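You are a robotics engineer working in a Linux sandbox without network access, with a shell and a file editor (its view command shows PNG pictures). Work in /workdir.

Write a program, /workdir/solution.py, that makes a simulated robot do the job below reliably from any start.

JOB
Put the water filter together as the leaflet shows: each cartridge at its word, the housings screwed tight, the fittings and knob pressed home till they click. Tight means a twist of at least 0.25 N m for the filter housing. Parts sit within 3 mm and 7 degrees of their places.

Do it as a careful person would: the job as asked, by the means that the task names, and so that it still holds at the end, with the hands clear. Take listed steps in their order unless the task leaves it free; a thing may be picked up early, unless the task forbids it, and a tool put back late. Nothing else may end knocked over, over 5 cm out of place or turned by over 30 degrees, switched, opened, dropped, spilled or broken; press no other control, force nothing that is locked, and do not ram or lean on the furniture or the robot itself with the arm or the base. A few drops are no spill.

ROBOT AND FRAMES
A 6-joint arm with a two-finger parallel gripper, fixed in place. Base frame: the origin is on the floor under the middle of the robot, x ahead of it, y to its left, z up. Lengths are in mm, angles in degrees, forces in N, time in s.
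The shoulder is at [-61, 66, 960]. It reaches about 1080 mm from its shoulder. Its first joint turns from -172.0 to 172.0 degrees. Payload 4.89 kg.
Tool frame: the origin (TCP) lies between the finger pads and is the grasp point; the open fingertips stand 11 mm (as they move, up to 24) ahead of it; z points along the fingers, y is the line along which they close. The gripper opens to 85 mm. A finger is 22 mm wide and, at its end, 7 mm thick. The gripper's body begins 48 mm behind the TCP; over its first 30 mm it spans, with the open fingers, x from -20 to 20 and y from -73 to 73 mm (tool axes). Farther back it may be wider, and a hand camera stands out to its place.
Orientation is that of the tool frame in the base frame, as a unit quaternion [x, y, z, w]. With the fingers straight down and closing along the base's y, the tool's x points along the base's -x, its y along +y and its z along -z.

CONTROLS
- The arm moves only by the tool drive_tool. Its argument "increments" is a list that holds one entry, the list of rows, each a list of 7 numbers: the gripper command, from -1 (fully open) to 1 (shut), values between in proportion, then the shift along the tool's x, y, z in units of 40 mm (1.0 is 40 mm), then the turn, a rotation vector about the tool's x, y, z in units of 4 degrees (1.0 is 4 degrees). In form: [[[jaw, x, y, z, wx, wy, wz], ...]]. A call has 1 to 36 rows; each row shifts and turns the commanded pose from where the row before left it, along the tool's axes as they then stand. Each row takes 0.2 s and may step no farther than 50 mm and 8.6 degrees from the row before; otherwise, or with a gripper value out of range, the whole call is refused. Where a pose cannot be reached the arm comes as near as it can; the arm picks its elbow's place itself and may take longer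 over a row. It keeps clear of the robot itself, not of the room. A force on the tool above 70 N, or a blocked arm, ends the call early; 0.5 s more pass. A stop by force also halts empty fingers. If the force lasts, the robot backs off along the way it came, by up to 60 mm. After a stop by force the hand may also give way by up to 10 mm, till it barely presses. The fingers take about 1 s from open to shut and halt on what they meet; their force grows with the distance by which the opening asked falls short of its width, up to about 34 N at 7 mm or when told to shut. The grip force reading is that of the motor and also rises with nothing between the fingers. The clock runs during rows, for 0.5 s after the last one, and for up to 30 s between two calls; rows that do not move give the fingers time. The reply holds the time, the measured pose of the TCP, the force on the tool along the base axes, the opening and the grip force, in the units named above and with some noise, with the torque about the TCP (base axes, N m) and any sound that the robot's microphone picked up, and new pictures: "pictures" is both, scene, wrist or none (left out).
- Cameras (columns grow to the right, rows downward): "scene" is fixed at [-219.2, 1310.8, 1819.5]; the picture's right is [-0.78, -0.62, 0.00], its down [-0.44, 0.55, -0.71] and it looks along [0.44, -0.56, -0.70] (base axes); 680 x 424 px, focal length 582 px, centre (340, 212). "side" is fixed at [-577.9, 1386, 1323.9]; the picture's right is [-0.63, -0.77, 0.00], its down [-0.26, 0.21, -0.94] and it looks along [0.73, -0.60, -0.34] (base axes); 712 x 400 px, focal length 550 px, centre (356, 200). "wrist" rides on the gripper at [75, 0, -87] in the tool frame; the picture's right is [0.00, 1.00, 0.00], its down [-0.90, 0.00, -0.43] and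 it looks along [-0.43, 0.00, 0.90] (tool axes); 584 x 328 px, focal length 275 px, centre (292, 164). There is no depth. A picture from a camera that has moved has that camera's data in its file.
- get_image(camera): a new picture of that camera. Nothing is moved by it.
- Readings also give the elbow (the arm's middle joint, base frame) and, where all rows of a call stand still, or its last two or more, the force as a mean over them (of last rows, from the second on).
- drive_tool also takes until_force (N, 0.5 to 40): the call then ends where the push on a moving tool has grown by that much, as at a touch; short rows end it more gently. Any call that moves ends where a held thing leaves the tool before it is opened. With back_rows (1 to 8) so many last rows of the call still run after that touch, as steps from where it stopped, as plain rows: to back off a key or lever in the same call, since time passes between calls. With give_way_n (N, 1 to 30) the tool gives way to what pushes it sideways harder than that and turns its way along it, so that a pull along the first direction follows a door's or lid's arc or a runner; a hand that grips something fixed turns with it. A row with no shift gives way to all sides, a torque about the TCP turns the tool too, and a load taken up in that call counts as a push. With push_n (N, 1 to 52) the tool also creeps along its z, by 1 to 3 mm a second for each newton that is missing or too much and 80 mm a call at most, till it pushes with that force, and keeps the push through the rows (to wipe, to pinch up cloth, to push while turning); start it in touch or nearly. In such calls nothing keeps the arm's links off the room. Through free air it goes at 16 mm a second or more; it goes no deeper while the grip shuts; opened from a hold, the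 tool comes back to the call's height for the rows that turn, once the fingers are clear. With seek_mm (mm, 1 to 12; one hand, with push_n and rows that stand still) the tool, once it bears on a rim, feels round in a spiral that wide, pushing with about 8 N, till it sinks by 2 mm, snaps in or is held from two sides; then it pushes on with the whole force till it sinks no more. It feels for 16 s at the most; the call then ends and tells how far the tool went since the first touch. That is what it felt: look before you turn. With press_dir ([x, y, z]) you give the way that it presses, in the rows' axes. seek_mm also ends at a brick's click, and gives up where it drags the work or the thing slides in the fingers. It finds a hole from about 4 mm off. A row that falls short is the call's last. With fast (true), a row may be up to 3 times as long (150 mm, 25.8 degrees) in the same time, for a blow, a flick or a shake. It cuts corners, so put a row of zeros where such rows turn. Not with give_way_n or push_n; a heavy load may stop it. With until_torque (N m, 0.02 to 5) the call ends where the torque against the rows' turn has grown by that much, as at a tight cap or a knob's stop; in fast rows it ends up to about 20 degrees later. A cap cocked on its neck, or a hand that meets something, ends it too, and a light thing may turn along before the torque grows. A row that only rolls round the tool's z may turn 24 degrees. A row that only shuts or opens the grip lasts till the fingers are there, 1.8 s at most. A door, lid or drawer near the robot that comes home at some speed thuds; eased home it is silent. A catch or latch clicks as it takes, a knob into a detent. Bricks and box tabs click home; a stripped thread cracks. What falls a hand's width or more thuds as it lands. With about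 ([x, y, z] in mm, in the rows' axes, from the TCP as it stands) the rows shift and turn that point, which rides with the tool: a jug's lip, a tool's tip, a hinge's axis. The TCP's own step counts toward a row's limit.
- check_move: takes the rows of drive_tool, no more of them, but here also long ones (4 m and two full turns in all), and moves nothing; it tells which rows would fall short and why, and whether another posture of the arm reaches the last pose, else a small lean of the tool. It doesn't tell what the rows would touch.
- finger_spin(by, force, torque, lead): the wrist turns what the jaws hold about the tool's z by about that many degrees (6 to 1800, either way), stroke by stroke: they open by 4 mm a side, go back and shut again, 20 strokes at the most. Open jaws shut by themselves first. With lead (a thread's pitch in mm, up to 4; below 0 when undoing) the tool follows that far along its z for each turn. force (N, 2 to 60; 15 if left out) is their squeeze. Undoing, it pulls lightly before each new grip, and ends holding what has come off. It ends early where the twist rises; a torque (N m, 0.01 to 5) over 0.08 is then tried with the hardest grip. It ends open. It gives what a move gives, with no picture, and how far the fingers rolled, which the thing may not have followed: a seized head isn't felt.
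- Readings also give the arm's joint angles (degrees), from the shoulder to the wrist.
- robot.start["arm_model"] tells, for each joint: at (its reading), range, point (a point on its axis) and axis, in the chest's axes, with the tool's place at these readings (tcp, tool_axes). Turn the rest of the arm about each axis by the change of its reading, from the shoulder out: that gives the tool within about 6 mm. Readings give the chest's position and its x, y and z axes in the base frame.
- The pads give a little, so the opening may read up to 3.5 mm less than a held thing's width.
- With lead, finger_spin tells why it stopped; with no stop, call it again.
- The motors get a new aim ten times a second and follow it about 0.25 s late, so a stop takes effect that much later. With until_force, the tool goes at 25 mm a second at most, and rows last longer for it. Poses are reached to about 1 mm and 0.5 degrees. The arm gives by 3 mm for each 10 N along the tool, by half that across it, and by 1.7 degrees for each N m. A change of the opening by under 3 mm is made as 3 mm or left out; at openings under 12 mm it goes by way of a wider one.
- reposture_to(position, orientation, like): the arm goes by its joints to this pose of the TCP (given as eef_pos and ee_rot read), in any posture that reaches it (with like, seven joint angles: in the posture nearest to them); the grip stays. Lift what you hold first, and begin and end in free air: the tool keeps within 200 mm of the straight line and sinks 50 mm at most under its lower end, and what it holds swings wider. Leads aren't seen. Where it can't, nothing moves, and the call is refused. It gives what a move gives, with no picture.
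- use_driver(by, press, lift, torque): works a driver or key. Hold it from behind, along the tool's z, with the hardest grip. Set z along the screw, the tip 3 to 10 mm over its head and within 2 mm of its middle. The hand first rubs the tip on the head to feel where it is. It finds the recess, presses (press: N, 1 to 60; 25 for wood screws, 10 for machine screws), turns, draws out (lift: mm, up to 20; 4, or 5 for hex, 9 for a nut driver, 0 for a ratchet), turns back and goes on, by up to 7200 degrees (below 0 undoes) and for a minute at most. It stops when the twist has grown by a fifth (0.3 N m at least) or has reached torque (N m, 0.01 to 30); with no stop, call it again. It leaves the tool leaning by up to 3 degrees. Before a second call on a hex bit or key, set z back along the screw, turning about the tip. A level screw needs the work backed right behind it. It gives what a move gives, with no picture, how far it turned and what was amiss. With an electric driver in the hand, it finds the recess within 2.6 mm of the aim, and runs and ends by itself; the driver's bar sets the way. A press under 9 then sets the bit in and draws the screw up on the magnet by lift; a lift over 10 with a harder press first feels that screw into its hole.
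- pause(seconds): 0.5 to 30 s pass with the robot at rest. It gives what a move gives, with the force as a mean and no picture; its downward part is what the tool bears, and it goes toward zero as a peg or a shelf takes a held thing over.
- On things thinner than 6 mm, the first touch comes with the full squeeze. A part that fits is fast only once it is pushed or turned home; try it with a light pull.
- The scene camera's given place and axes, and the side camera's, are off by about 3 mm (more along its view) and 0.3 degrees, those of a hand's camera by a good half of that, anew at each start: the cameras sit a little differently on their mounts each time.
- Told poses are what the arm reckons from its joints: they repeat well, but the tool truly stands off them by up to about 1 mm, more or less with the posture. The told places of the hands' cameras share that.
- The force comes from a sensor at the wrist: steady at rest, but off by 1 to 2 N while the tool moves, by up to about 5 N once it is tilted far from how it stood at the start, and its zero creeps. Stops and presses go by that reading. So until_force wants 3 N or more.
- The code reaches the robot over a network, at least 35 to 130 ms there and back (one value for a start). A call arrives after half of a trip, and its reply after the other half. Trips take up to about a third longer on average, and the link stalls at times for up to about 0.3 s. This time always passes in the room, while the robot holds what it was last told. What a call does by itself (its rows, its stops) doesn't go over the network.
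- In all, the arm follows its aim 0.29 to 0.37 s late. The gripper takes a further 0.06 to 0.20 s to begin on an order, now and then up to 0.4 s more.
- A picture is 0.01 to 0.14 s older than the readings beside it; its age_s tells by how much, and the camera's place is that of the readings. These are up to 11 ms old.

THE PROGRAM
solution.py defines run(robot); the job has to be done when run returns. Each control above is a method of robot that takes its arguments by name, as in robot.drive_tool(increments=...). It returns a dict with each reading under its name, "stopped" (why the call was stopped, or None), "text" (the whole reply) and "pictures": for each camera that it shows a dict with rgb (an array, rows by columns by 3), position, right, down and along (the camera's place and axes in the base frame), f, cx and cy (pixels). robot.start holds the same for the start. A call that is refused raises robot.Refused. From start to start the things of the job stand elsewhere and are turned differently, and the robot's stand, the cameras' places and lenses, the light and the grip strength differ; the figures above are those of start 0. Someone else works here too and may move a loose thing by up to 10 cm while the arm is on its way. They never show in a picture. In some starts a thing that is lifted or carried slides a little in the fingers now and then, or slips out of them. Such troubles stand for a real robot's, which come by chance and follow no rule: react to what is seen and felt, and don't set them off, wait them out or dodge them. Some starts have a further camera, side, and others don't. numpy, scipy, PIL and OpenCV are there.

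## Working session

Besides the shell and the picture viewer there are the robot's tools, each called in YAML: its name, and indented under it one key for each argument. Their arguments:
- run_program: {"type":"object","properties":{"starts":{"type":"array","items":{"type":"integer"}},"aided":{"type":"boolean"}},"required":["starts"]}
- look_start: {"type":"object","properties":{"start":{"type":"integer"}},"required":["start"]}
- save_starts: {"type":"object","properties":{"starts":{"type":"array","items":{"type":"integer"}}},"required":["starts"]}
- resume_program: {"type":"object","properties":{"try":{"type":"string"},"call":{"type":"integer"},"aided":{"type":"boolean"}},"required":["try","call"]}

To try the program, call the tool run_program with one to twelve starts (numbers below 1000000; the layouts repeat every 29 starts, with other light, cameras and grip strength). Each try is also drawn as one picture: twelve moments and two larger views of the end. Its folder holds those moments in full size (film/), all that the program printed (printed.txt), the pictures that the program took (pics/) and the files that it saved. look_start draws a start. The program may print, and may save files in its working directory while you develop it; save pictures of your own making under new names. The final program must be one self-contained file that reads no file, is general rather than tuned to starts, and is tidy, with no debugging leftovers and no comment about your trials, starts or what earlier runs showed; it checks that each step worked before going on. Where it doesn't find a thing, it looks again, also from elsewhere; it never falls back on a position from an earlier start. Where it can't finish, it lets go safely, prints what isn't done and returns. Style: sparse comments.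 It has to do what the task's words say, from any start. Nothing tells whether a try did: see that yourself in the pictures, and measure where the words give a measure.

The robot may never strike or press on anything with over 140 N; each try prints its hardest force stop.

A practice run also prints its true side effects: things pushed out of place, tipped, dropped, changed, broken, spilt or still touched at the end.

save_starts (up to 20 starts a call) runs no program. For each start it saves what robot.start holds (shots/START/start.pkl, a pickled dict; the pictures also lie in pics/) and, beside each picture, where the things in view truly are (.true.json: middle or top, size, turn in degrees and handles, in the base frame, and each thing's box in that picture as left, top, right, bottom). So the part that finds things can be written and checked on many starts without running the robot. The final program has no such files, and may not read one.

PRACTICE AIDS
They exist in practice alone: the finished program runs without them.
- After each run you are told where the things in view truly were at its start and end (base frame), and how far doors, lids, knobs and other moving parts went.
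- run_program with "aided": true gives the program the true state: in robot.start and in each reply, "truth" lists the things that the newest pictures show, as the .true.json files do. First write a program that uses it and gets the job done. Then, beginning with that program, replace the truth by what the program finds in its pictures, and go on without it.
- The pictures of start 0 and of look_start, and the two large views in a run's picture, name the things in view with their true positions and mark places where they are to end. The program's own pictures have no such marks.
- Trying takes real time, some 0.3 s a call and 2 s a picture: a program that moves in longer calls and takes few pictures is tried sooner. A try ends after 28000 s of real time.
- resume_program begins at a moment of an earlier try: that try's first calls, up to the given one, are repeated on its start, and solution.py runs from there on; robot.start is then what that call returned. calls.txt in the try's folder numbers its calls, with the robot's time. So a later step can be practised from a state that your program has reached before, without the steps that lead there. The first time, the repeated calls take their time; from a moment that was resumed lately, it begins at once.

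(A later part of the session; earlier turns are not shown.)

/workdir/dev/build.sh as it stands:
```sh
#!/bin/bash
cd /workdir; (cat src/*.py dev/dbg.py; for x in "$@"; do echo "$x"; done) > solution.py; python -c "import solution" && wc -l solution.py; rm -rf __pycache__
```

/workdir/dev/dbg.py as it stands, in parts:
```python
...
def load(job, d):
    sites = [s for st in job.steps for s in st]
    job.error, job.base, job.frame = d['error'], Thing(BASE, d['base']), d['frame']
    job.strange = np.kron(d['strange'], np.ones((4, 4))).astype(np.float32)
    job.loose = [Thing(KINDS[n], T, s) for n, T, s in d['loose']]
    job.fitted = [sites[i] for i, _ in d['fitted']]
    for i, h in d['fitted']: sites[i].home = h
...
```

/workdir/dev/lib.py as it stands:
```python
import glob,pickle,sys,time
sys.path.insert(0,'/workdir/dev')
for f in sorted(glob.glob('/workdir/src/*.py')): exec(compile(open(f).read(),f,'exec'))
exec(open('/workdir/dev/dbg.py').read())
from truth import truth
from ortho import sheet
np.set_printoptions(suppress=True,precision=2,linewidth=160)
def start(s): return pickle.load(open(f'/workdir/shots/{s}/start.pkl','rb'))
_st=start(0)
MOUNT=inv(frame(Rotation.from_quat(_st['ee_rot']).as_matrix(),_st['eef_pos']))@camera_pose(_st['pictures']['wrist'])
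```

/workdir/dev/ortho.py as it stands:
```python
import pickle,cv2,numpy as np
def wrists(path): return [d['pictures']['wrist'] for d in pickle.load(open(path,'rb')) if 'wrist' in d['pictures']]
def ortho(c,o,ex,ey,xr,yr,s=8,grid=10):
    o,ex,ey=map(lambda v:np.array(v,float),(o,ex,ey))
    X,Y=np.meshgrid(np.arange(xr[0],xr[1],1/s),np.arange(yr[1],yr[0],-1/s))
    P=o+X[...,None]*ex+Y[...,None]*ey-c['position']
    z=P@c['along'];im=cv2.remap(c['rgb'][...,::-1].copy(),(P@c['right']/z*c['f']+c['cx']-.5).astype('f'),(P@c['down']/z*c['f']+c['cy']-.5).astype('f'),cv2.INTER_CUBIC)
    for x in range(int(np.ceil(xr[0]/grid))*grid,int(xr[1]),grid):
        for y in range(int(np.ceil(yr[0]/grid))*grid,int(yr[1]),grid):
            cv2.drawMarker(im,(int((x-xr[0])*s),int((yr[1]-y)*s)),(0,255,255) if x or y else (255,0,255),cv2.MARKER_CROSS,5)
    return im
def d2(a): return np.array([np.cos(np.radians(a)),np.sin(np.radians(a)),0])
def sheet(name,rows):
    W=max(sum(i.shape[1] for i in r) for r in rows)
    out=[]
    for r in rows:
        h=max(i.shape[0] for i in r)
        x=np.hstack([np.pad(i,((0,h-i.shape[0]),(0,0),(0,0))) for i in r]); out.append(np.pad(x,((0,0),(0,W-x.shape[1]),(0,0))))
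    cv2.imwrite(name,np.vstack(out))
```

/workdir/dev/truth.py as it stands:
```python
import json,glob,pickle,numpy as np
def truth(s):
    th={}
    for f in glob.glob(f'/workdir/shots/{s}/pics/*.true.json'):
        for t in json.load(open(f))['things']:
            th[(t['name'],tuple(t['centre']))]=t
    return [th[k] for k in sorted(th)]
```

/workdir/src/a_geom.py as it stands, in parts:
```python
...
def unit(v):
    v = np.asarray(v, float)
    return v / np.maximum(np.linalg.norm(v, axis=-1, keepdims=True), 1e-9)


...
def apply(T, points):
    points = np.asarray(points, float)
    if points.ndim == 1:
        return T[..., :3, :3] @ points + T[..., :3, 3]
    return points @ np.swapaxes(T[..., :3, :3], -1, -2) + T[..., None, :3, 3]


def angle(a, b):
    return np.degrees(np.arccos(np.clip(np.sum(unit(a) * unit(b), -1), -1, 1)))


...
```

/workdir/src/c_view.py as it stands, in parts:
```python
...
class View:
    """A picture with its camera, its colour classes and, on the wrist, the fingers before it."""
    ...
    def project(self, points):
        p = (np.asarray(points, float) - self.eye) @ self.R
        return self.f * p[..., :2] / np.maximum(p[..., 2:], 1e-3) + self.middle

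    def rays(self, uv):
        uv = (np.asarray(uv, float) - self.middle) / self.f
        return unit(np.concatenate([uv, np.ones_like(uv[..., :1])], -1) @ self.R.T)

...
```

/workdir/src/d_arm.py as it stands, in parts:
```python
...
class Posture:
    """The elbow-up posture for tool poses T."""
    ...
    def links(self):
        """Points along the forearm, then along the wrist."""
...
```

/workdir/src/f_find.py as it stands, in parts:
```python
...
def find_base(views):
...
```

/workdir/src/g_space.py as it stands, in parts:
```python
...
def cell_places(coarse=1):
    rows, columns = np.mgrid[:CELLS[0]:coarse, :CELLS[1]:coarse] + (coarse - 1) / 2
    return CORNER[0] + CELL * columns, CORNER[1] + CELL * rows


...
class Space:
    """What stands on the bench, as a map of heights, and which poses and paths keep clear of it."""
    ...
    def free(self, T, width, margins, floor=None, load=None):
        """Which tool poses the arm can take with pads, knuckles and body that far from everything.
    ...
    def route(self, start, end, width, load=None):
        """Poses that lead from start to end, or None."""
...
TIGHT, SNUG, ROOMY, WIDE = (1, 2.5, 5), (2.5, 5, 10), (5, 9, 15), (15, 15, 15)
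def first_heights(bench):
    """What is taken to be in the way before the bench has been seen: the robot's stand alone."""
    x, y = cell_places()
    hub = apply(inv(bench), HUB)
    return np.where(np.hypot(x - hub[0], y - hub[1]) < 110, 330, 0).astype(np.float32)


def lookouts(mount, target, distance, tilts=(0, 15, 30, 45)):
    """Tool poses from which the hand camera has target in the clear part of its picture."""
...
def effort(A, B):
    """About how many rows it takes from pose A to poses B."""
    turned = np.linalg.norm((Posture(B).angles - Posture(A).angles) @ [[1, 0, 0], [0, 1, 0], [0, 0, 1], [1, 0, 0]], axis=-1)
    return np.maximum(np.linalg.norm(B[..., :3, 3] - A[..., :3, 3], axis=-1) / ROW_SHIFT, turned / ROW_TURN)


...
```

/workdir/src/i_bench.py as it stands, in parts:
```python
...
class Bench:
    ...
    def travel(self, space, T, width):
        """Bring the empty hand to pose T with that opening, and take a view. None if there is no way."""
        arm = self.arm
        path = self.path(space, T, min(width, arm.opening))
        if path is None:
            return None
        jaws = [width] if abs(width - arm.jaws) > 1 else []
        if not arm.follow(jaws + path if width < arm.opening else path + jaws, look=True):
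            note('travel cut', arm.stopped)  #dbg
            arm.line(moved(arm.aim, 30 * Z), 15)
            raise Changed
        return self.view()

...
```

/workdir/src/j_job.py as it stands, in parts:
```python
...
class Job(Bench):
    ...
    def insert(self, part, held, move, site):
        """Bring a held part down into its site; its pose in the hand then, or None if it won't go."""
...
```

run_program:
  starts: [60,61,63,66]

```text
start 60: the program ran to its end; ended at 56 s after 13 calls; force stops 0; side effects: none; picture: runs/018_start60/film.png
truly, at the start (base frame, mm): filter base middle [427.0, 560.0, 767.0], turned -90.0 degrees; housing seal middle [264.0, 629.0, 755.0], turned -86.0 degrees; silt cartridge middle [557.0, 642.0, 783.0], turned -57.0 degrees; housing seal middle [270.0, 541.0, 755.0], turned -86.0 degrees; carbon cartridge middle [290.0, 741.0, 783.0], turned -121.0 degrees; housing seal middle [276.0, 453.0, 755.0], turned -86.0 degrees; mineral cartridge middle [494.0, 774.0, 783.0], turned -61.0 degrees; link tube middle [571.0, 488.0, 763.0], turned -27.0 degrees; link tube middle [438.0, 193.0, 763.0], turned 87.0 degrees; filter housing middle [343.0, 859.0, 789.0], turned -110.0 degrees; filter housing middle [472.0, 875.0, 789.0], turned -97.0 degrees; filter housing middle [551.0, 865.0, 768.0], turned 89.0 degrees; inlet elbow middle [573.0, 169.0, 748.0], turned -59.0 degrees; drain stopper middle [331.0, 439.0, 748.0], turned -87.0 degrees; pressure gauge middle [601.0, 288.0, 758.0], turned 43.0 degrees; filter spout middle [301.0, 227.0, 749.0], turned -71.0 degrees
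truly, at the end (base frame, mm): filter base middle [427.0, 560.0, 767.0], turned -90.0 degrees; housing seal middle [264.0, 629.0, 755.0], turned -86.0 degrees; silt cartridge middle [557.0, 642.0, 783.0], turned -57.0 degrees; housing seal middle [270.0, 541.0, 755.0], turned -86.0 degrees; carbon cartridge middle [290.0, 741.0, 783.0], turned -121.0 degrees; housing seal middle [276.0, 453.0, 755.0], turned -86.0 degrees; mineral cartridge middle [494.0, 774.0, 783.0], turned -61.0 degrees; link tube middle [571.0, 488.0, 763.0], turned -27.0 degrees; link tube middle [438.0, 193.0, 763.0], turned 87.0 degrees; filter housing middle [343.0, 859.0, 789.0], turned -110.0 degrees; filter housing middle [472.0, 875.0, 789.0], turned -97.0 degrees; filter housing middle [551.0, 865.0, 768.0], turned 89.0 degrees; inlet elbow middle [573.0, 169.0, 748.0], turned -59.0 degrees; drain stopper middle [331.0, 439.0, 748.0], turned -87.0 degrees; pressure gauge middle [601.0, 288.0, 758.0], turned 43.0 degrees; filter spout middle [301.0, 227.0, 749.0], turned -71.0 degrees
Not done: seal, seal, seal, silt cartridge, carbon cartridge, mineral cartridge, housing, housing, housing, link, link, stopper, elbow, gauge, knob, spout

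start 61: the program crashed; ended at 6 s after 2 calls; force stops 0; side effects: none; picture: runs/018_start61/film.png
truly, at the start (base frame, mm): filter base middle [469.0, -458.0, 767.0], turned -179.0 degrees; housing seal middle [565.0, -318.0, 755.0], turned 175.0 degrees; silt cartridge middle [545.0, -589.0, 783.0], turned -106.0 degrees; housing seal middle [478.0, -311.0, 755.0], turned 175.0 degrees; carbon cartridge middle [659.0, -353.0, 783.0], turned -69.0 degrees; housing seal middle [390.0, -304.0, 755.0], turned 175.0 degrees; mineral cartridge middle [669.0, -437.0, 783.0], turned 9.0 degrees; link tube middle [104.0, -305.0, 763.0], turned -150.0 degrees; link tube middle [81.0, -410.0, 763.0], turned 119.0 degrees; filter housing middle [762.0, -355.0, 768.0], turned -170.0 degrees; filter housing middle [775.0, -476.0, 768.0], turned -109.0 degrees; filter housing middle [754.0, -672.0, 768.0], turned 141.0 degrees; inlet elbow middle [218.0, -373.0, 748.0], turned 29.0 degrees; drain stopper middle [427.0, -618.0, 748.0], turned -35.0 degrees; pressure gauge middle [297.0, -335.0, 758.0], turned -38.0 degrees; filter spout middle [84.0, -534.0, 749.0], turned 52.0 degrees
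truly, at the end (base frame, mm): filter base middle [469.0, -458.0, 767.0], turned -179.0 degrees; housing seal middle [565.0, -318.0, 755.0], turned 175.0 degrees; silt cartridge middle [545.0, -589.0, 783.0], turned -106.0 degrees; housing seal middle [478.0, -311.0, 755.0], turned 175.0 degrees; carbon cartridge middle [659.0, -353.0, 783.0], turned -69.0 degrees; housing seal middle [390.0, -304.0, 755.0], turned 175.0 degrees; mineral cartridge middle [669.0, -437.0, 783.0], turned 9.0 degrees; link tube middle [104.0, -305.0, 763.0], turned -150.0 degrees; link tube middle [81.0, -410.0, 763.0], turned 119.0 degrees; filter housing middle [762.0, -355.0, 768.0], turned -170.0 degrees; filter housing middle [775.0, -476.0, 768.0], turned -109.0 degrees; filter housing middle [754.0, -672.0, 768.0], turned 141.0 degrees; inlet elbow middle [218.0, -373.0, 748.0], turned 29.0 degrees; drain stopper middle [427.0, -618.0, 748.0], turned -35.0 degrees; pressure gauge middle [297.0, -335.0, 758.0], turned -38.0 degrees; filter spout middle [84.0, -534.0, 749.0], turned 52.0 degrees
Traceback (most recent call last):
  File "solution.py", line 2041, in run
    job.assemble()
    ~~~~~~~~~~~~^^
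  File "solution.py", line 2021, in assemble
    self.survey()  #dbg
    ~~~~~~~~~~~^^
  File "solution.py", line 1528, in survey
    views = self.tour(TOUR, space)
  File "solution.py", line 1503, in tour
    views = [self.look_at(apply(self.frame, (x, y, 0)), 370, space, -self.frame[:3, 1]) for x, y in stops]
             ~~~~~~~~~~~~^^^^^^^^^^^^^^^^^^^^^^^^^^^^^^^^^^^^^^^^^^^^^^^^^^^^^^^^^^^^^^
  File "solution.py", line 1489, in look_at
    view = self.travel(space, poses[index], width)
  File "solution.py", line 1476, in travel
    raise Changed
<run_path>.Changed

start 63: the program ran to its end; ended at 59 s after 13 calls; force stops 0; side effects: none; picture: runs/018_start63/film.png
truly, at the start (base frame, mm): filter base middle [442.0, -525.0, 767.0], turned 179.0 degrees; housing seal middle [491.0, -374.0, 755.0], turned 176.0 degrees; silt cartridge middle [649.0, -652.0, 783.0], turned 141.0 degrees; housing seal middle [403.0, -368.0, 755.0], turned 176.0 degrees; carbon cartridge middle [626.0, -362.0, 783.0], turned 174.0 degrees; housing seal middle [315.0, -362.0, 755.0], turned 176.0 degrees; mineral cartridge middle [668.0, -544.0, 783.0], turned 29.0 degrees; link tube middle [76.0, -579.0, 763.0], turned 167.0 degrees; link tube middle [169.0, -704.0, 763.0], turned 110.0 degrees; filter housing middle [731.0, -385.0, 768.0], turned 137.0 degrees; filter housing middle [768.0, -548.0, 768.0], turned 123.0 degrees; filter housing middle [755.0, -695.0, 768.0], turned -120.0 degrees; inlet elbow middle [123.0, -548.0, 748.0], turned 5.0 degrees; drain stopper middle [236.0, -694.0, 748.0], turned -166.0 degrees; pressure gauge middle [360.0, -680.0, 758.0], turned -143.0 degrees; filter spout middle [91.0, -473.0, 755.0], turned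 10.0 degrees
truly, at the end (base frame, mm): filter base middle [442.0, -525.0, 767.0], turned 179.0 degrees; housing seal middle [491.0, -374.0, 755.0], turned 176.0 degrees; silt cartridge middle [649.0, -652.0, 783.0], turned 141.0 degrees; housing seal middle [403.0, -368.0, 755.0], turned 176.0 degrees; carbon cartridge middle [626.0, -362.0, 783.0], turned 174.0 degrees; housing seal middle [315.0, -362.0, 755.0], turned 176.0 degrees; mineral cartridge middle [668.0, -544.0, 783.0], turned 29.0 degrees; link tube middle [76.0, -579.0, 763.0], turned 167.0 degrees; link tube middle [169.0, -704.0, 763.0], turned 110.0 degrees; filter housing middle [731.0, -385.0, 768.0], turned 137.0 degrees; filter housing middle [768.0, -548.0, 768.0], turned 123.0 degrees; filter housing middle [755.0, -695.0, 768.0], turned -120.0 degrees; inlet elbow middle [123.0, -548.0, 748.0], turned 5.0 degrees; drain stopper middle [236.0, -694.0, 748.0], turned -166.0 degrees; pressure gauge middle [360.0, -680.0, 758.0], turned -143.0 degrees; filter spout middle [91.0, -473.0, 755.0], turned 10.0 degrees
Not done: seal, seal, seal, silt cartridge, carbon cartridge, mineral cartridge, housing, housing, housing, link, link, stopper, elbow, gauge, knob, spout

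start 66: the program ran to its end; ended at 63 s after 13 calls; force stops 0; side effects: none; picture: runs/018_start66/film.png
truly, at the start (base frame, mm): filter base middle [509.0, -579.0, 767.0], turned 180.0 degrees; housing seal middle [607.0, -431.0, 755.0], turned 174.0 degrees; silt cartridge middle [587.0, -725.0, 783.0], turned 23.0 degrees; housing seal middle [520.0, -422.0, 755.0], turned 174.0 degrees; carbon cartridge middle [732.0, -484.0, 783.0], turned 63.0 degrees; housing seal middle [432.0, -413.0, 755.0], turned 174.0 degrees; mineral cartridge middle [702.0, -596.0, 783.0], turned -162.0 degrees; link tube middle [114.0, -544.0, 763.0], turned 117.0 degrees; link tube middle [306.0, -721.0, 763.0], turned -127.0 degrees; filter housing middle [820.0, -436.0, 768.0], turned -111.0 degrees; filter housing middle [811.0, -563.0, 768.0], turned -87.0 degrees; filter housing middle [733.0, -703.0, 768.0], turned 53.0 degrees; inlet elbow middle [412.0, -700.0, 748.0], turned 41.0 degrees; drain stopper middle [136.0, -490.0, 748.0], turned -29.0 degrees; pressure gauge middle [127.0, -704.0, 758.0], turned 58.0 degrees; filter spout middle [329.0, -455.0, 749.0], turned -69.0 degrees
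truly, at the end (base frame, mm): filter base middle [509.0, -579.0, 767.0], turned 180.0 degrees; housing seal middle [607.0, -431.0, 755.0], turned 174.0 degrees; silt cartridge middle [587.0, -725.0, 783.0], turned 23.0 degrees; housing seal middle [520.0, -422.0, 755.0], turned 174.0 degrees; carbon cartridge middle [732.0, -484.0, 783.0], turned 63.0 degrees; housing seal middle [432.0, -413.0, 755.0], turned 174.0 degrees; mineral cartridge middle [702.0, -596.0, 783.0], turned -162.0 degrees; link tube middle [114.0, -544.0, 763.0], turned 117.0 degrees; link tube middle [306.0, -721.0, 763.0], turned -127.0 degrees; filter housing middle [820.0, -436.0, 768.0], turned -111.0 degrees; filter housing middle [811.0, -563.0, 768.0], turned -87.0 degrees; filter housing middle [733.0, -703.0, 768.0], turned 53.0 degrees; inlet elbow middle [412.0, -700.0, 748.0], turned 41.0 degrees; drain stopper middle [136.0, -490.0, 748.0], turned -29.0 degrees; pressure gauge middle [127.0, -704.0, 758.0], turned 58.0 degrees; filter spout middle [329.0, -455.0, 749.0], turned -69.0 degrees
Not done: seal, seal, seal, silt cartridge, carbon cartridge, mineral cartridge, housing, housing, housing, link, link, stopper, elbow, gauge, knob, spout
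```

```bash
cd /workdir && cat runs/018_start61/log.txt runs/018_start61/calls.txt; for s in 60 63 66; do grep -v '^view' runs/018_start$s/log.txt; done; cat runs/018_start60/calls.txt | cut -c1-200; ls runs/018_start61 runs/018_start61/pics; python - <<'E'
import pickle
d=pickle.load(open('/workdir/shots/3/start.pkl','rb'));print(d['eef_pos'],d['joint angles'],d['elbow'],d['chest position'])
E
```

```text
view 0 [  74. -564. 1072.] 0.0
travel cut None
1 4.7 s drive_tool
2 6.0 s drive_tool
survey [('leaflet', 1), ('block', np.float64(0.7)), ('rack', np.float64(0.55)), ('housing', np.float64(0.79)), ('housing', np.float64(0.68)), ('housing', np.float64(0.63)), ('mineral cartridge', np.float64(0.67)), ('carbon cartridge', np.float64(0.67)), ('silt cartridge', np.float64(0.78)), ('seal', np.float64(0.86)), ('seal', np.float64(0.85)), ('seal', np.float64(0.82)), ('link', np.float64(0.81)), ('link', np.float64(0.74)), ('elbow', np.float64(0.84)), ('stopper', np.float64(0.85)), ('gauge', np.float64(0.62)), ('knob', np.float64(0.84)), ('spout', np.float64(0.58))]
checkpoint 0 32.8
survey [('leaflet', 1), ('block', np.float64(0.78)), ('rack', np.float64(0.46)), ('housing', np.float64(0.68)), ('housing', np.float64(0.62)), ('housing', np.float64(0.6)), ('mineral cartridge', np.float64(0.66)), ('carbon cartridge', np.float64(0.65)), ('silt cartridge', np.float64(0.83)), ('seal', np.float64(0.8)), ('seal', np.float64(0.78)), ('seal', np.float64(0.78)), ('link', np.float64(0.79)), ('link', np.float64(0.78)), ('elbow', np.float64(0.75)), ('stopper', np.float64(0.83)), ('gauge', np.float64(0.71)), ('knob', np.float64(0.77)), ('spout', np.float64(0.48))]
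checkpoint 0 33.5
survey [('leaflet', 1), ('block', np.float64(0.6)), ('rack', np.float64(0.5)), ('housing', np.float64(0.64)), ('housing', np.float64(0.63)), ('housing', np.float64(0.61)), ('mineral cartridge', np.float64(0.52)), ('carbon cartridge', np.float64(0.74)), ('silt cartridge', np.float64(0.83)), ('seal', np.float64(0.8)), ('seal', np.float64(0.81)), ('seal', np.float64(0.8)), ('link', np.float64(0.77)), ('link', np.float64(0.66)), ('elbow', np.float64(0.74)), ('stopper', np.float64(0.78)), ('gauge', np.float64(0.63)), ('knob', np.float64(0.81)), ('spout', np.float64(0.59))]
checkpoint 0 36.0
1 4.7 s drive_tool
2 6.4 s drive_tool
3 8.6 s drive_tool
4 10.5 s drive_tool
5 13.7 s drive_tool
6 15.8 s drive_tool
7 17.5 s drive_tool
8 19.4 s drive_tool
9 21.5 s drive_tool
10 23.2 s drive_tool
11 27.0 s drive_tool
12 32.8 s drive_tool
13 56.4 s drive_tool
runs/018_start61:
calls.txt
film
film.png
log.txt
pics
printed.txt
solution.py

runs/018_start61/pics:
000_scene.json
000_scene.png
000_side.json
000_side.png
000_wrist.json
000_wrist.png
001_wrist.json
001_wrist.png
[200.1, -399.8, 1007.9] [-89.1, -9.2, 0.0, 118.5, 109.3, 90.0, -89.1] [65.9, 68.0, 1380.1] [-0.0, 0.1, 959.6]
```

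```bash
cd /workdir && cat runs/018_start61/pics/001_wrist.json; echo; cat > dev/t6.py <<'E'
from lib import *
import json
from PIL import Image
def pic(f):
    d=json.load(open(f+'.json'));d['rgb']=np.array(Image.open(f+'.png').convert('RGB'));return d
if __name__=='__main__':
    p=pic('runs/018_start61/pics/000_wrist');v=View(p,MOUNT);B=find_base([v]);print(B)
    sp=Space(B,np.maximum(first_heights(B),np.clip((cell_places()[1] - 110) * 2.5, 175, 420)).astype('f'))
    poses,tilts=lookouts(MOUNT,apply(B,(420,150,0)),370)
    cost=effort(v.tool,poses)+.35*tilts+.15*angle(poses[:,:3,0]*[1,1,0],-B[:3,1]);o=np.argsort(cost)[:300];o=o[sp.free(poses[o],85,WIDE)]
    path=np.array(sp.route(v.tool,poses[o[0]],85));P=Posture(path)
    print(np.c_[path[:,:3,3],P.angles,P.span,P.run])
    print(View(pic('runs/018_start61/pics/001_wrist'),MOUNT).tool,path[-1])
E
python dev/t6.py
```

```text
{"position": [-8.3, -528.8, 1103.3], "right": [0.9715, 0.2032, 0.1224], "down": [0.1449, -0.9167, 0.3723], "along": [0.1879, -0.3438, -0.92], "f": 274.7, "cx": 292.0, "cy": 164.0, "age_s": 0.099}
NoneTraceback (most recent call last):
    m, n = a.shape[-2:]
    ^^^^
ValueError: not enough values to unpack (expected 2, got 0)

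During handling of the above exception, another exception occurred:

Traceback (most recent call last):
  File "/workdir/dev/t6.py", line 8, in <module>
    sp=Space(B,np.maximum(first_heights(B),np.clip((cell_places()[1] - 110) * 2.5, 175, 420)).astype('f'))
                          ~~~~~~~~~~~~~^^^
  File "/workdir/src/g_space.py", line 113, in first_heights
    hub = apply(inv(bench), HUB)
                ~~~^^^^^^^
  File "/workdir/src/a_geom.py", line 45, in inv
    return np.linalg.inv(T)
           ~~~~~~~~~~~~~^^^
numpy.linalg.LinAlgError: 0-dimensional array given. Array must be at least two-dimensional
```

```bash
cd /workdir && rm -f dev/m1.png; python - <<'E'
import sys;sys.path.insert(0,'dev')
from t6 import *
ims=[cv2.imread(f'runs/018_start61/pics/{n}.png') for n in ('000_wrist','001_wrist','000_scene')]
sheet('dev/m1.png',[ims])
for n in ('000_scene','000_side'): print(find_base([View(pic('runs/018_start61/pics/'+n))]))
print(View(pic('runs/018_start61/pics/000_wrist'),MOUNT).tool,View(pic('runs/018_start61/pics/001_wrist'),MOUNT).tool)
E
```

```text
[[  -1.      0.01    0.    462.92]
 [  -0.01   -1.     -0.   -462.03]
 [   0.     -0.      1.    740.  ]
 [   0.      0.      0.      1.  ]]
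[[  -1.      0.01   -0.    483.65]
 [  -0.01   -1.      0.   -464.84]
 [  -0.      0.      1.    740.  ]
 [   0.      0.      0.      1.  ]]
[[  -1.     -0.     -0.     74.04]
 [  -0.      1.     -0.   -563.74]
 [   0.     -0.     -1.   1071.95]
 [   0.      0.      0.      1.  ]] [[  -0.21    0.97    0.11   16.94]
 [   0.98    0.2     0.08 -595.09]
 [   0.06    0.12   -0.99 1012.81]
 [   0.      0.      0.      1.  ]]
```

View /workdir/dev/m1.png

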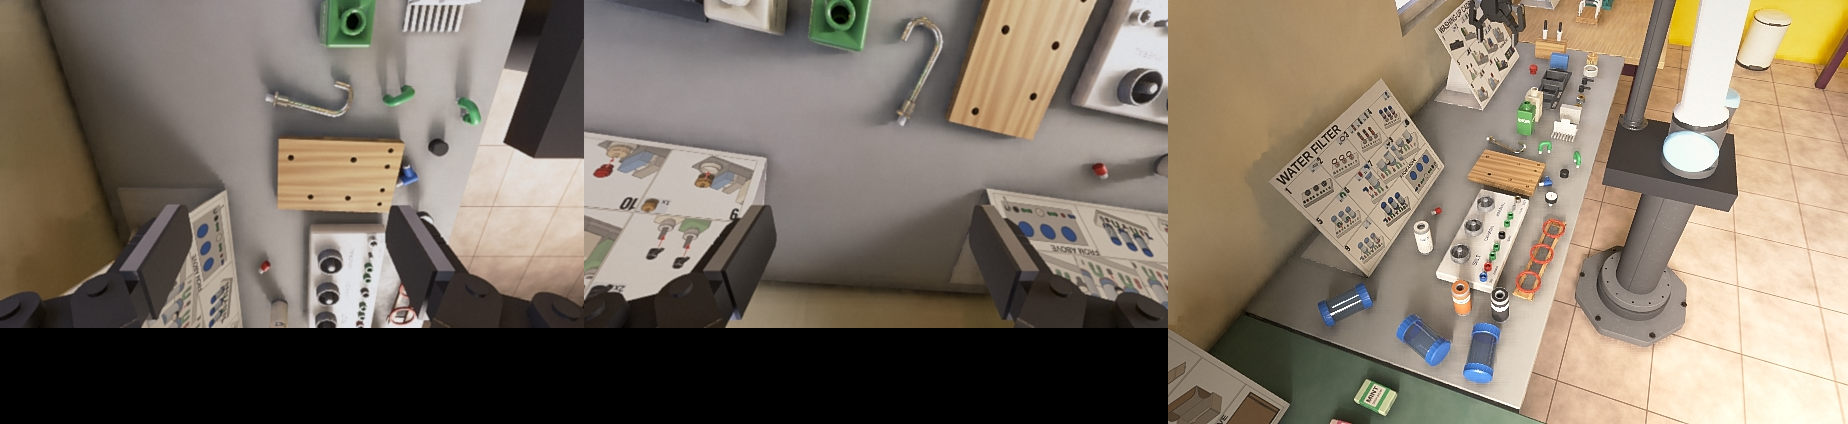

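```bash
cd /workdir && sed -i "s/B=find_base(\[v\]);print(B)/B=find_base([View(pic('runs\/018_start61\/pics\/'+n)) for n in ('000_scene','000_side')])/" dev/t6.py && python dev/t6.py
```

```text
[[  68.21 -566.93 1065.85 -103.02    0.63    0.41   95.09  571.92  453.15]
 [  62.37 -570.11 1059.74 -103.72    1.32    0.84   87.82  573.49  458.89]
 [  56.53 -573.3  1053.64 -104.42    2.02    1.28   80.54  575.18  464.7 ]
 [  50.7  -576.49 1047.54 -105.1     2.72    1.71   73.25  577.    470.58]
 [  44.86 -579.67 1041.43 -105.78    3.41    2.14   65.95  578.95  476.53]
 [  39.02 -582.86 1035.33 -106.44    4.11    2.58   58.65  581.02  482.55]
 [  33.19 -586.04 1029.23 -107.1     4.81    3.01   51.33  583.22  488.62]
 [  27.35 -589.23 1023.12 -107.75    5.5     3.45   44.01  585.54  494.76]
 [  21.52 -592.42 1017.02 -108.39    6.2     3.88   36.68  587.99  500.96]
 [  15.68 -595.6  1010.92 -109.02    6.89    4.32   29.34  590.55  507.2 ]
 [   9.84 -598.79 1004.82 -109.65    7.59    4.76   21.99  593.24  513.5 ]]
[[  -0.21    0.97    0.11   16.94]
 [   0.98    0.2     0.08 -595.09]
 [   0.06    0.12   -0.99 1012.81]
 [   0.      0.      0.      1.  ]] [[  -0.04    0.99    0.12    9.84]
 [   0.99    0.03    0.1  -598.79]
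 [   0.09    0.13   -0.99 1004.82]
 [   0.      0.      0.      1.  ]]
```

```bash
cd /workdir && sed -i "s/note('travel cut', arm.stopped)  #dbg/note('travel cut', arm.reply['text'], T, arm.pose)  #dbg/" src/i_bench.py && dev/build.sh "STOP_AFTER_SURVEY=True"
```

```text
2078 solution.py
```

run_program:
  starts: [61]

```text
start 61: the program crashed; ended at 7 s after 2 calls; force stops 0; side effects: none; picture: runs/019_start61/film.png
truly, at the start (base frame, mm): filter base middle [469.0, -458.0, 767.0], turned -179.0 degrees; housing seal middle [565.0, -318.0, 755.0], turned 175.0 degrees; silt cartridge middle [545.0, -589.0, 783.0], turned -106.0 degrees; housing seal middle [478.0, -311.0, 755.0], turned 175.0 degrees; carbon cartridge middle [659.0, -353.0, 783.0], turned -69.0 degrees; housing seal middle [390.0, -304.0, 755.0], turned 175.0 degrees; mineral cartridge middle [669.0, -437.0, 783.0], turned 9.0 degrees; link tube middle [104.0, -305.0, 763.0], turned -150.0 degrees; link tube middle [81.0, -410.0, 763.0], turned 119.0 degrees; filter housing middle [762.0, -355.0, 768.0], turned -170.0 degrees; filter housing middle [775.0, -476.0, 768.0], turned -109.0 degrees; filter housing middle [754.0, -672.0, 768.0], turned 141.0 degrees; inlet elbow middle [218.0, -373.0, 748.0], turned 29.0 degrees; drain stopper middle [427.0, -618.0, 748.0], turned -35.0 degrees; pressure gauge middle [297.0, -335.0, 758.0], turned -38.0 degrees; filter spout middle [84.0, -534.0, 749.0], turned 52.0 degrees
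truly, at the end (base frame, mm): filter base middle [469.0, -458.0, 767.0], turned -179.0 degrees; housing seal middle [565.0, -318.0, 755.0], turned 175.0 degrees; silt cartridge middle [545.0, -589.0, 783.0], turned -106.0 degrees; housing seal middle [478.0, -311.0, 755.0], turned 175.0 degrees; carbon cartridge middle [659.0, -353.0, 783.0], turned -69.0 degrees; housing seal middle [390.0, -304.0, 755.0], turned 175.0 degrees; mineral cartridge middle [669.0, -437.0, 783.0], turned 9.0 degrees; link tube middle [104.0, -305.0, 763.0], turned -150.0 degrees; link tube middle [81.0, -410.0, 763.0], turned 119.0 degrees; filter housing middle [762.0, -355.0, 768.0], turned -170.0 degrees; filter housing middle [775.0, -476.0, 768.0], turned -109.0 degrees; filter housing middle [754.0, -672.0, 768.0], turned 141.0 degrees; inlet elbow middle [218.0, -373.0, 748.0], turned 29.0 degrees; drain stopper middle [427.0, -618.0, 748.0], turned -35.0 degrees; pressure gauge middle [297.0, -335.0, 758.0], turned -38.0 degrees; filter spout middle [84.0, -534.0, 749.0], turned 52.0 degrees
Traceback (most recent call last):
  File "solution.py", line 2041, in run
    job.assemble()
    ~~~~~~~~~~~~^^
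  File "solution.py", line 2021, in assemble
    self.survey()  #dbg
    ~~~~~~~~~~~^^
  File "solution.py", line 1528, in survey
    views = self.tour(TOUR, space)
  File "solution.py", line 1503, in tour
    views = [self.look_at(apply(self.frame, (x, y, 0)), 370, space, -self.frame[:3, 1]) for x, y in stops]
             ~~~~~~~~~~~~^^^^^^^^^^^^^^^^^^^^^^^^^^^^^^^^^^^^^^^^^^^^^^^^^^^^^^^^^^^^^^
  File "solution.py", line 1489, in look_at
    view = self.travel(space, poses[index], width)
  File "solution.py", line 1476, in travel
    raise Changed
<run_path>.Changed
```

```bash
cd /workdir && cat runs/019_start61/log.txt | cut -c1-400
```

```text
view 0 [  74. -564. 1072.] 0.0
travel cut t: 5.3
eef_pos: [16.9, -594.4, 1012.5]
ee_rot: [0.628, 0.775, 0.068, 0.016]
ft_force: [0.2, -0.2, -0.6]
moment: [0.04, 0.02, 0.02]
opening: 85.3
grasp_force: 0.0
joint angles: [-108.9, 17.4, 0.0, 87.7, 98.3, 85.7, -31.2]
elbow: [25.0, -122.0, 1366.0]
out of reach, approached as far as the arm can: row 11 (row 11: the arm would meet the robot's body; short by 9.0 mm and 8.0 degrees)
joints allow a turn about the tool's z of: [200.0, -140.0]
chest position: [0.2, 0.0, 959.9]
chest axes: [[1.0, 0.0, 0.0], [0.0, 1.0, 0.0], [0.0, 0.0, 1.0]] [[  -0.04    0.99    0.12    9.71]
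 [   1.      0.03    0.1  -599.04]
 [   0.09    0.13   -0.99 1004.72]
 [   0.      0.      0.      1.  ]] [[  -0.21    0.97    0.11   16.9 ]
 [   0.98    0.2     0.09 -594.4 ]
 [   0.06    0.13   -0.99 1012.5 ]
 [   0.      0.      0.      1.  ]]
```

```bash
cd /workdir && rm -f dev/m1.png; cat > dev/t7.py <<'E'
from t6 import *
ims=[]
P=np.array(eval(sys.argv[1]))
for f in ('runs/018_start61/pics/000_scene','runs/018_start61/pics/000_side','runs/018_start60/pics/000_scene','runs/018_start63/pics/000_scene','runs/018_start66/pics/000_scene','shots/0/pics/000_side'):
    v=View(pic(f));im=v.rgb[...,::-1].copy()
    for z in range(850,1700,50): cv2.circle(im,tuple(v.project([*P,z]).round().astype(int).tolist()),2,(0,255,255),-1)
    for z in range(800,1000,50): cv2.circle(im,tuple(v.project([60,0,z]).round().astype(int).tolist()),2,(0,0,255),-1)
    ims.append(im)
sheet('dev/m1.png',[ims[:3],ims[3:]])
E
python dev/t7.py "(-80,-110)"
```

```text
(no output)
```

View /workdir/dev/m1.png

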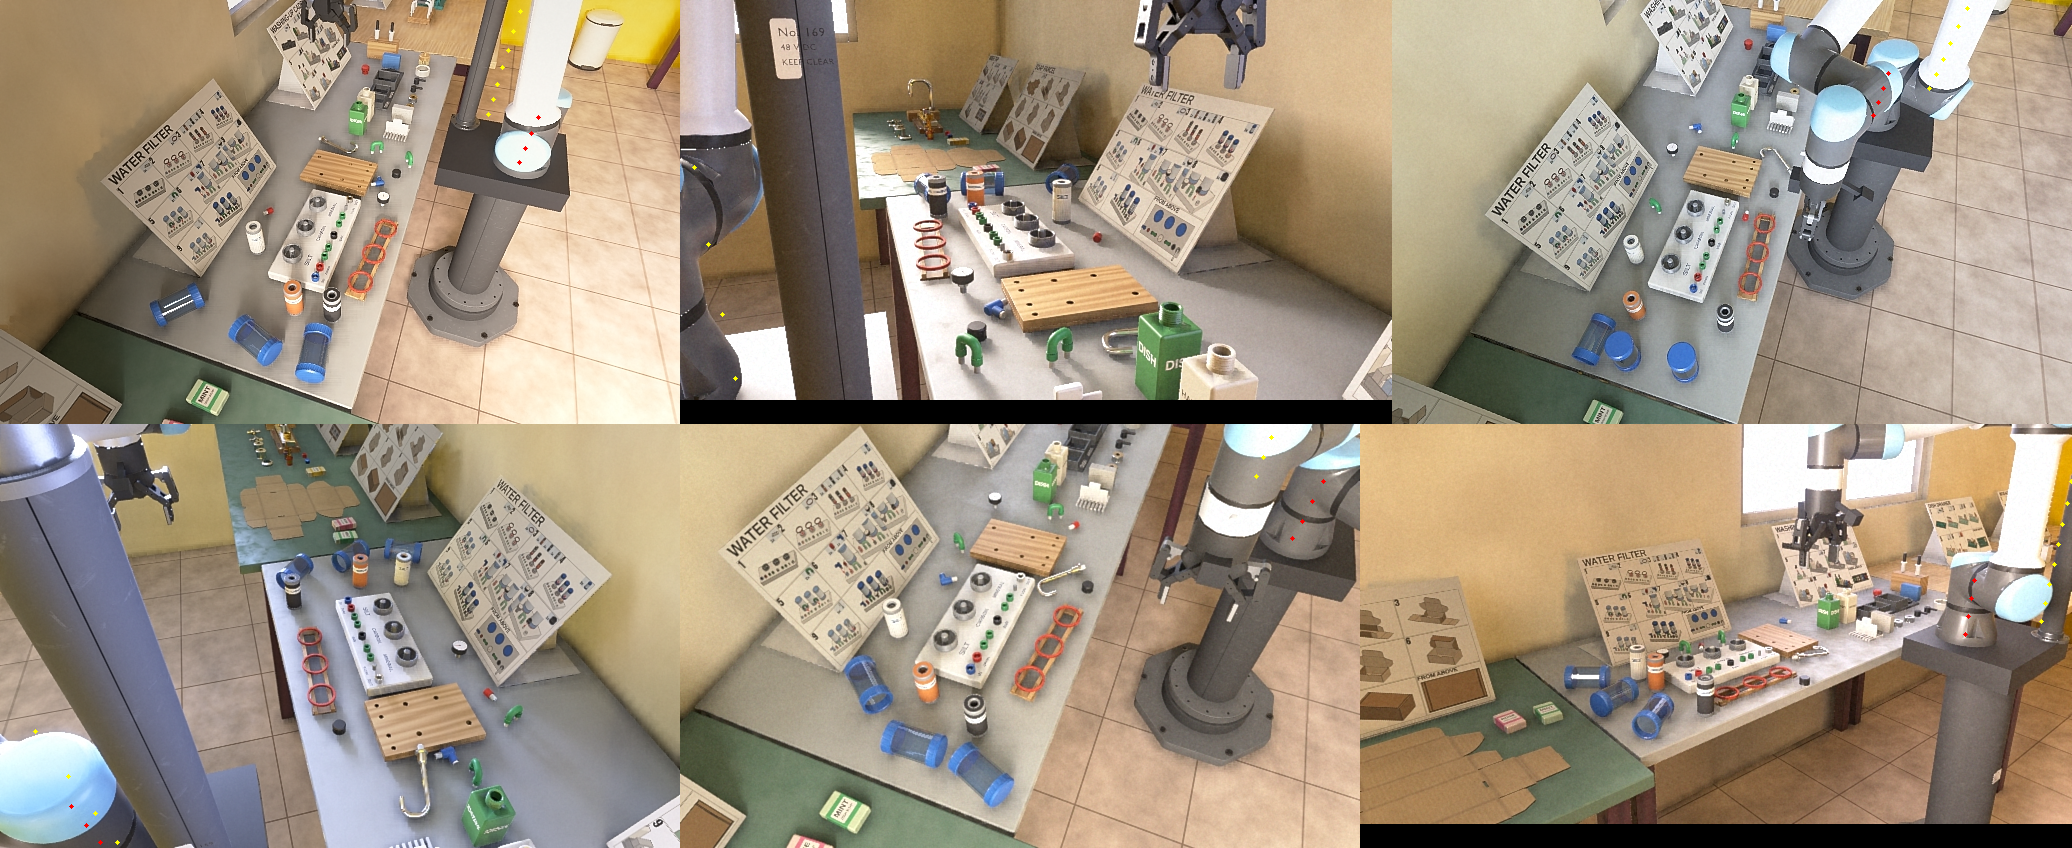

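```bash
cd /workdir && cat > dev/t8.py <<'E'
from t6 import *
A=[];b=[]
for f,pts in (('runs/018_start61/pics/000_scene',[(465,115),(485,5)]),('runs/018_start61/pics/000_side',[(150,380),(118,120)]),('runs/018_start63/pics/000_scene',[(170,376),(70,126)]),('shots/0/pics/000_side',[(690,205)])):
    v=View(pic(f))
    for p in pts:
        r=v.rays(np.array(p,float));n=unit(np.array([-r[1],r[0]]));A.append(n);b.append(n@v.eye[:2])
x=np.linalg.lstsq(np.array(A),np.array(b),rcond=None)[0];print(x,np.array(A)@x-b)
v=View(pic('runs/018_start61/pics/001_wrist'),MOUNT);P=Posture(v.tool);print(P.links().round(),np.linalg.norm(P.links()[:,:2]-x,axis=1))
v=View(pic('runs/018_start61/pics/000_side'));print(np.linalg.norm(v.eye[:2]-x)*75/v.f/2*np.cos(np.radians(22)))
E
python dev/t8.py
```

```text
[ -87.75 -175.49] [  0.5  -20.09  -4.51  -3.03  -9.71  -1.61  -5.08]
[[  19. -120. 1366.]
 [   4. -165. 1353.]
 [ -12. -209. 1340.]
 [ -27. -254. 1328.]
 [ -42. -299. 1315.]
 [ -58. -344. 1302.]
 [ -73. -388. 1289.]
 [ -88. -433. 1277.]
 [-104. -478. 1264.]
 [ -62. -492. 1264.]
 [ -20. -507. 1264.]
 [  23. -521. 1264.]
 [  30. -503. 1266.]
 [   7. -568. 1258.]
 [  -9. -615. 1253.]
 [ -11. -617. 1272.]] [120.42  92.09  83.3   99.38 131.5  170.84 213.45 257.7  302.89 317.86 337.99 363.23 347.49 404.15 446.86 448.14]
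23.12709737175614
```

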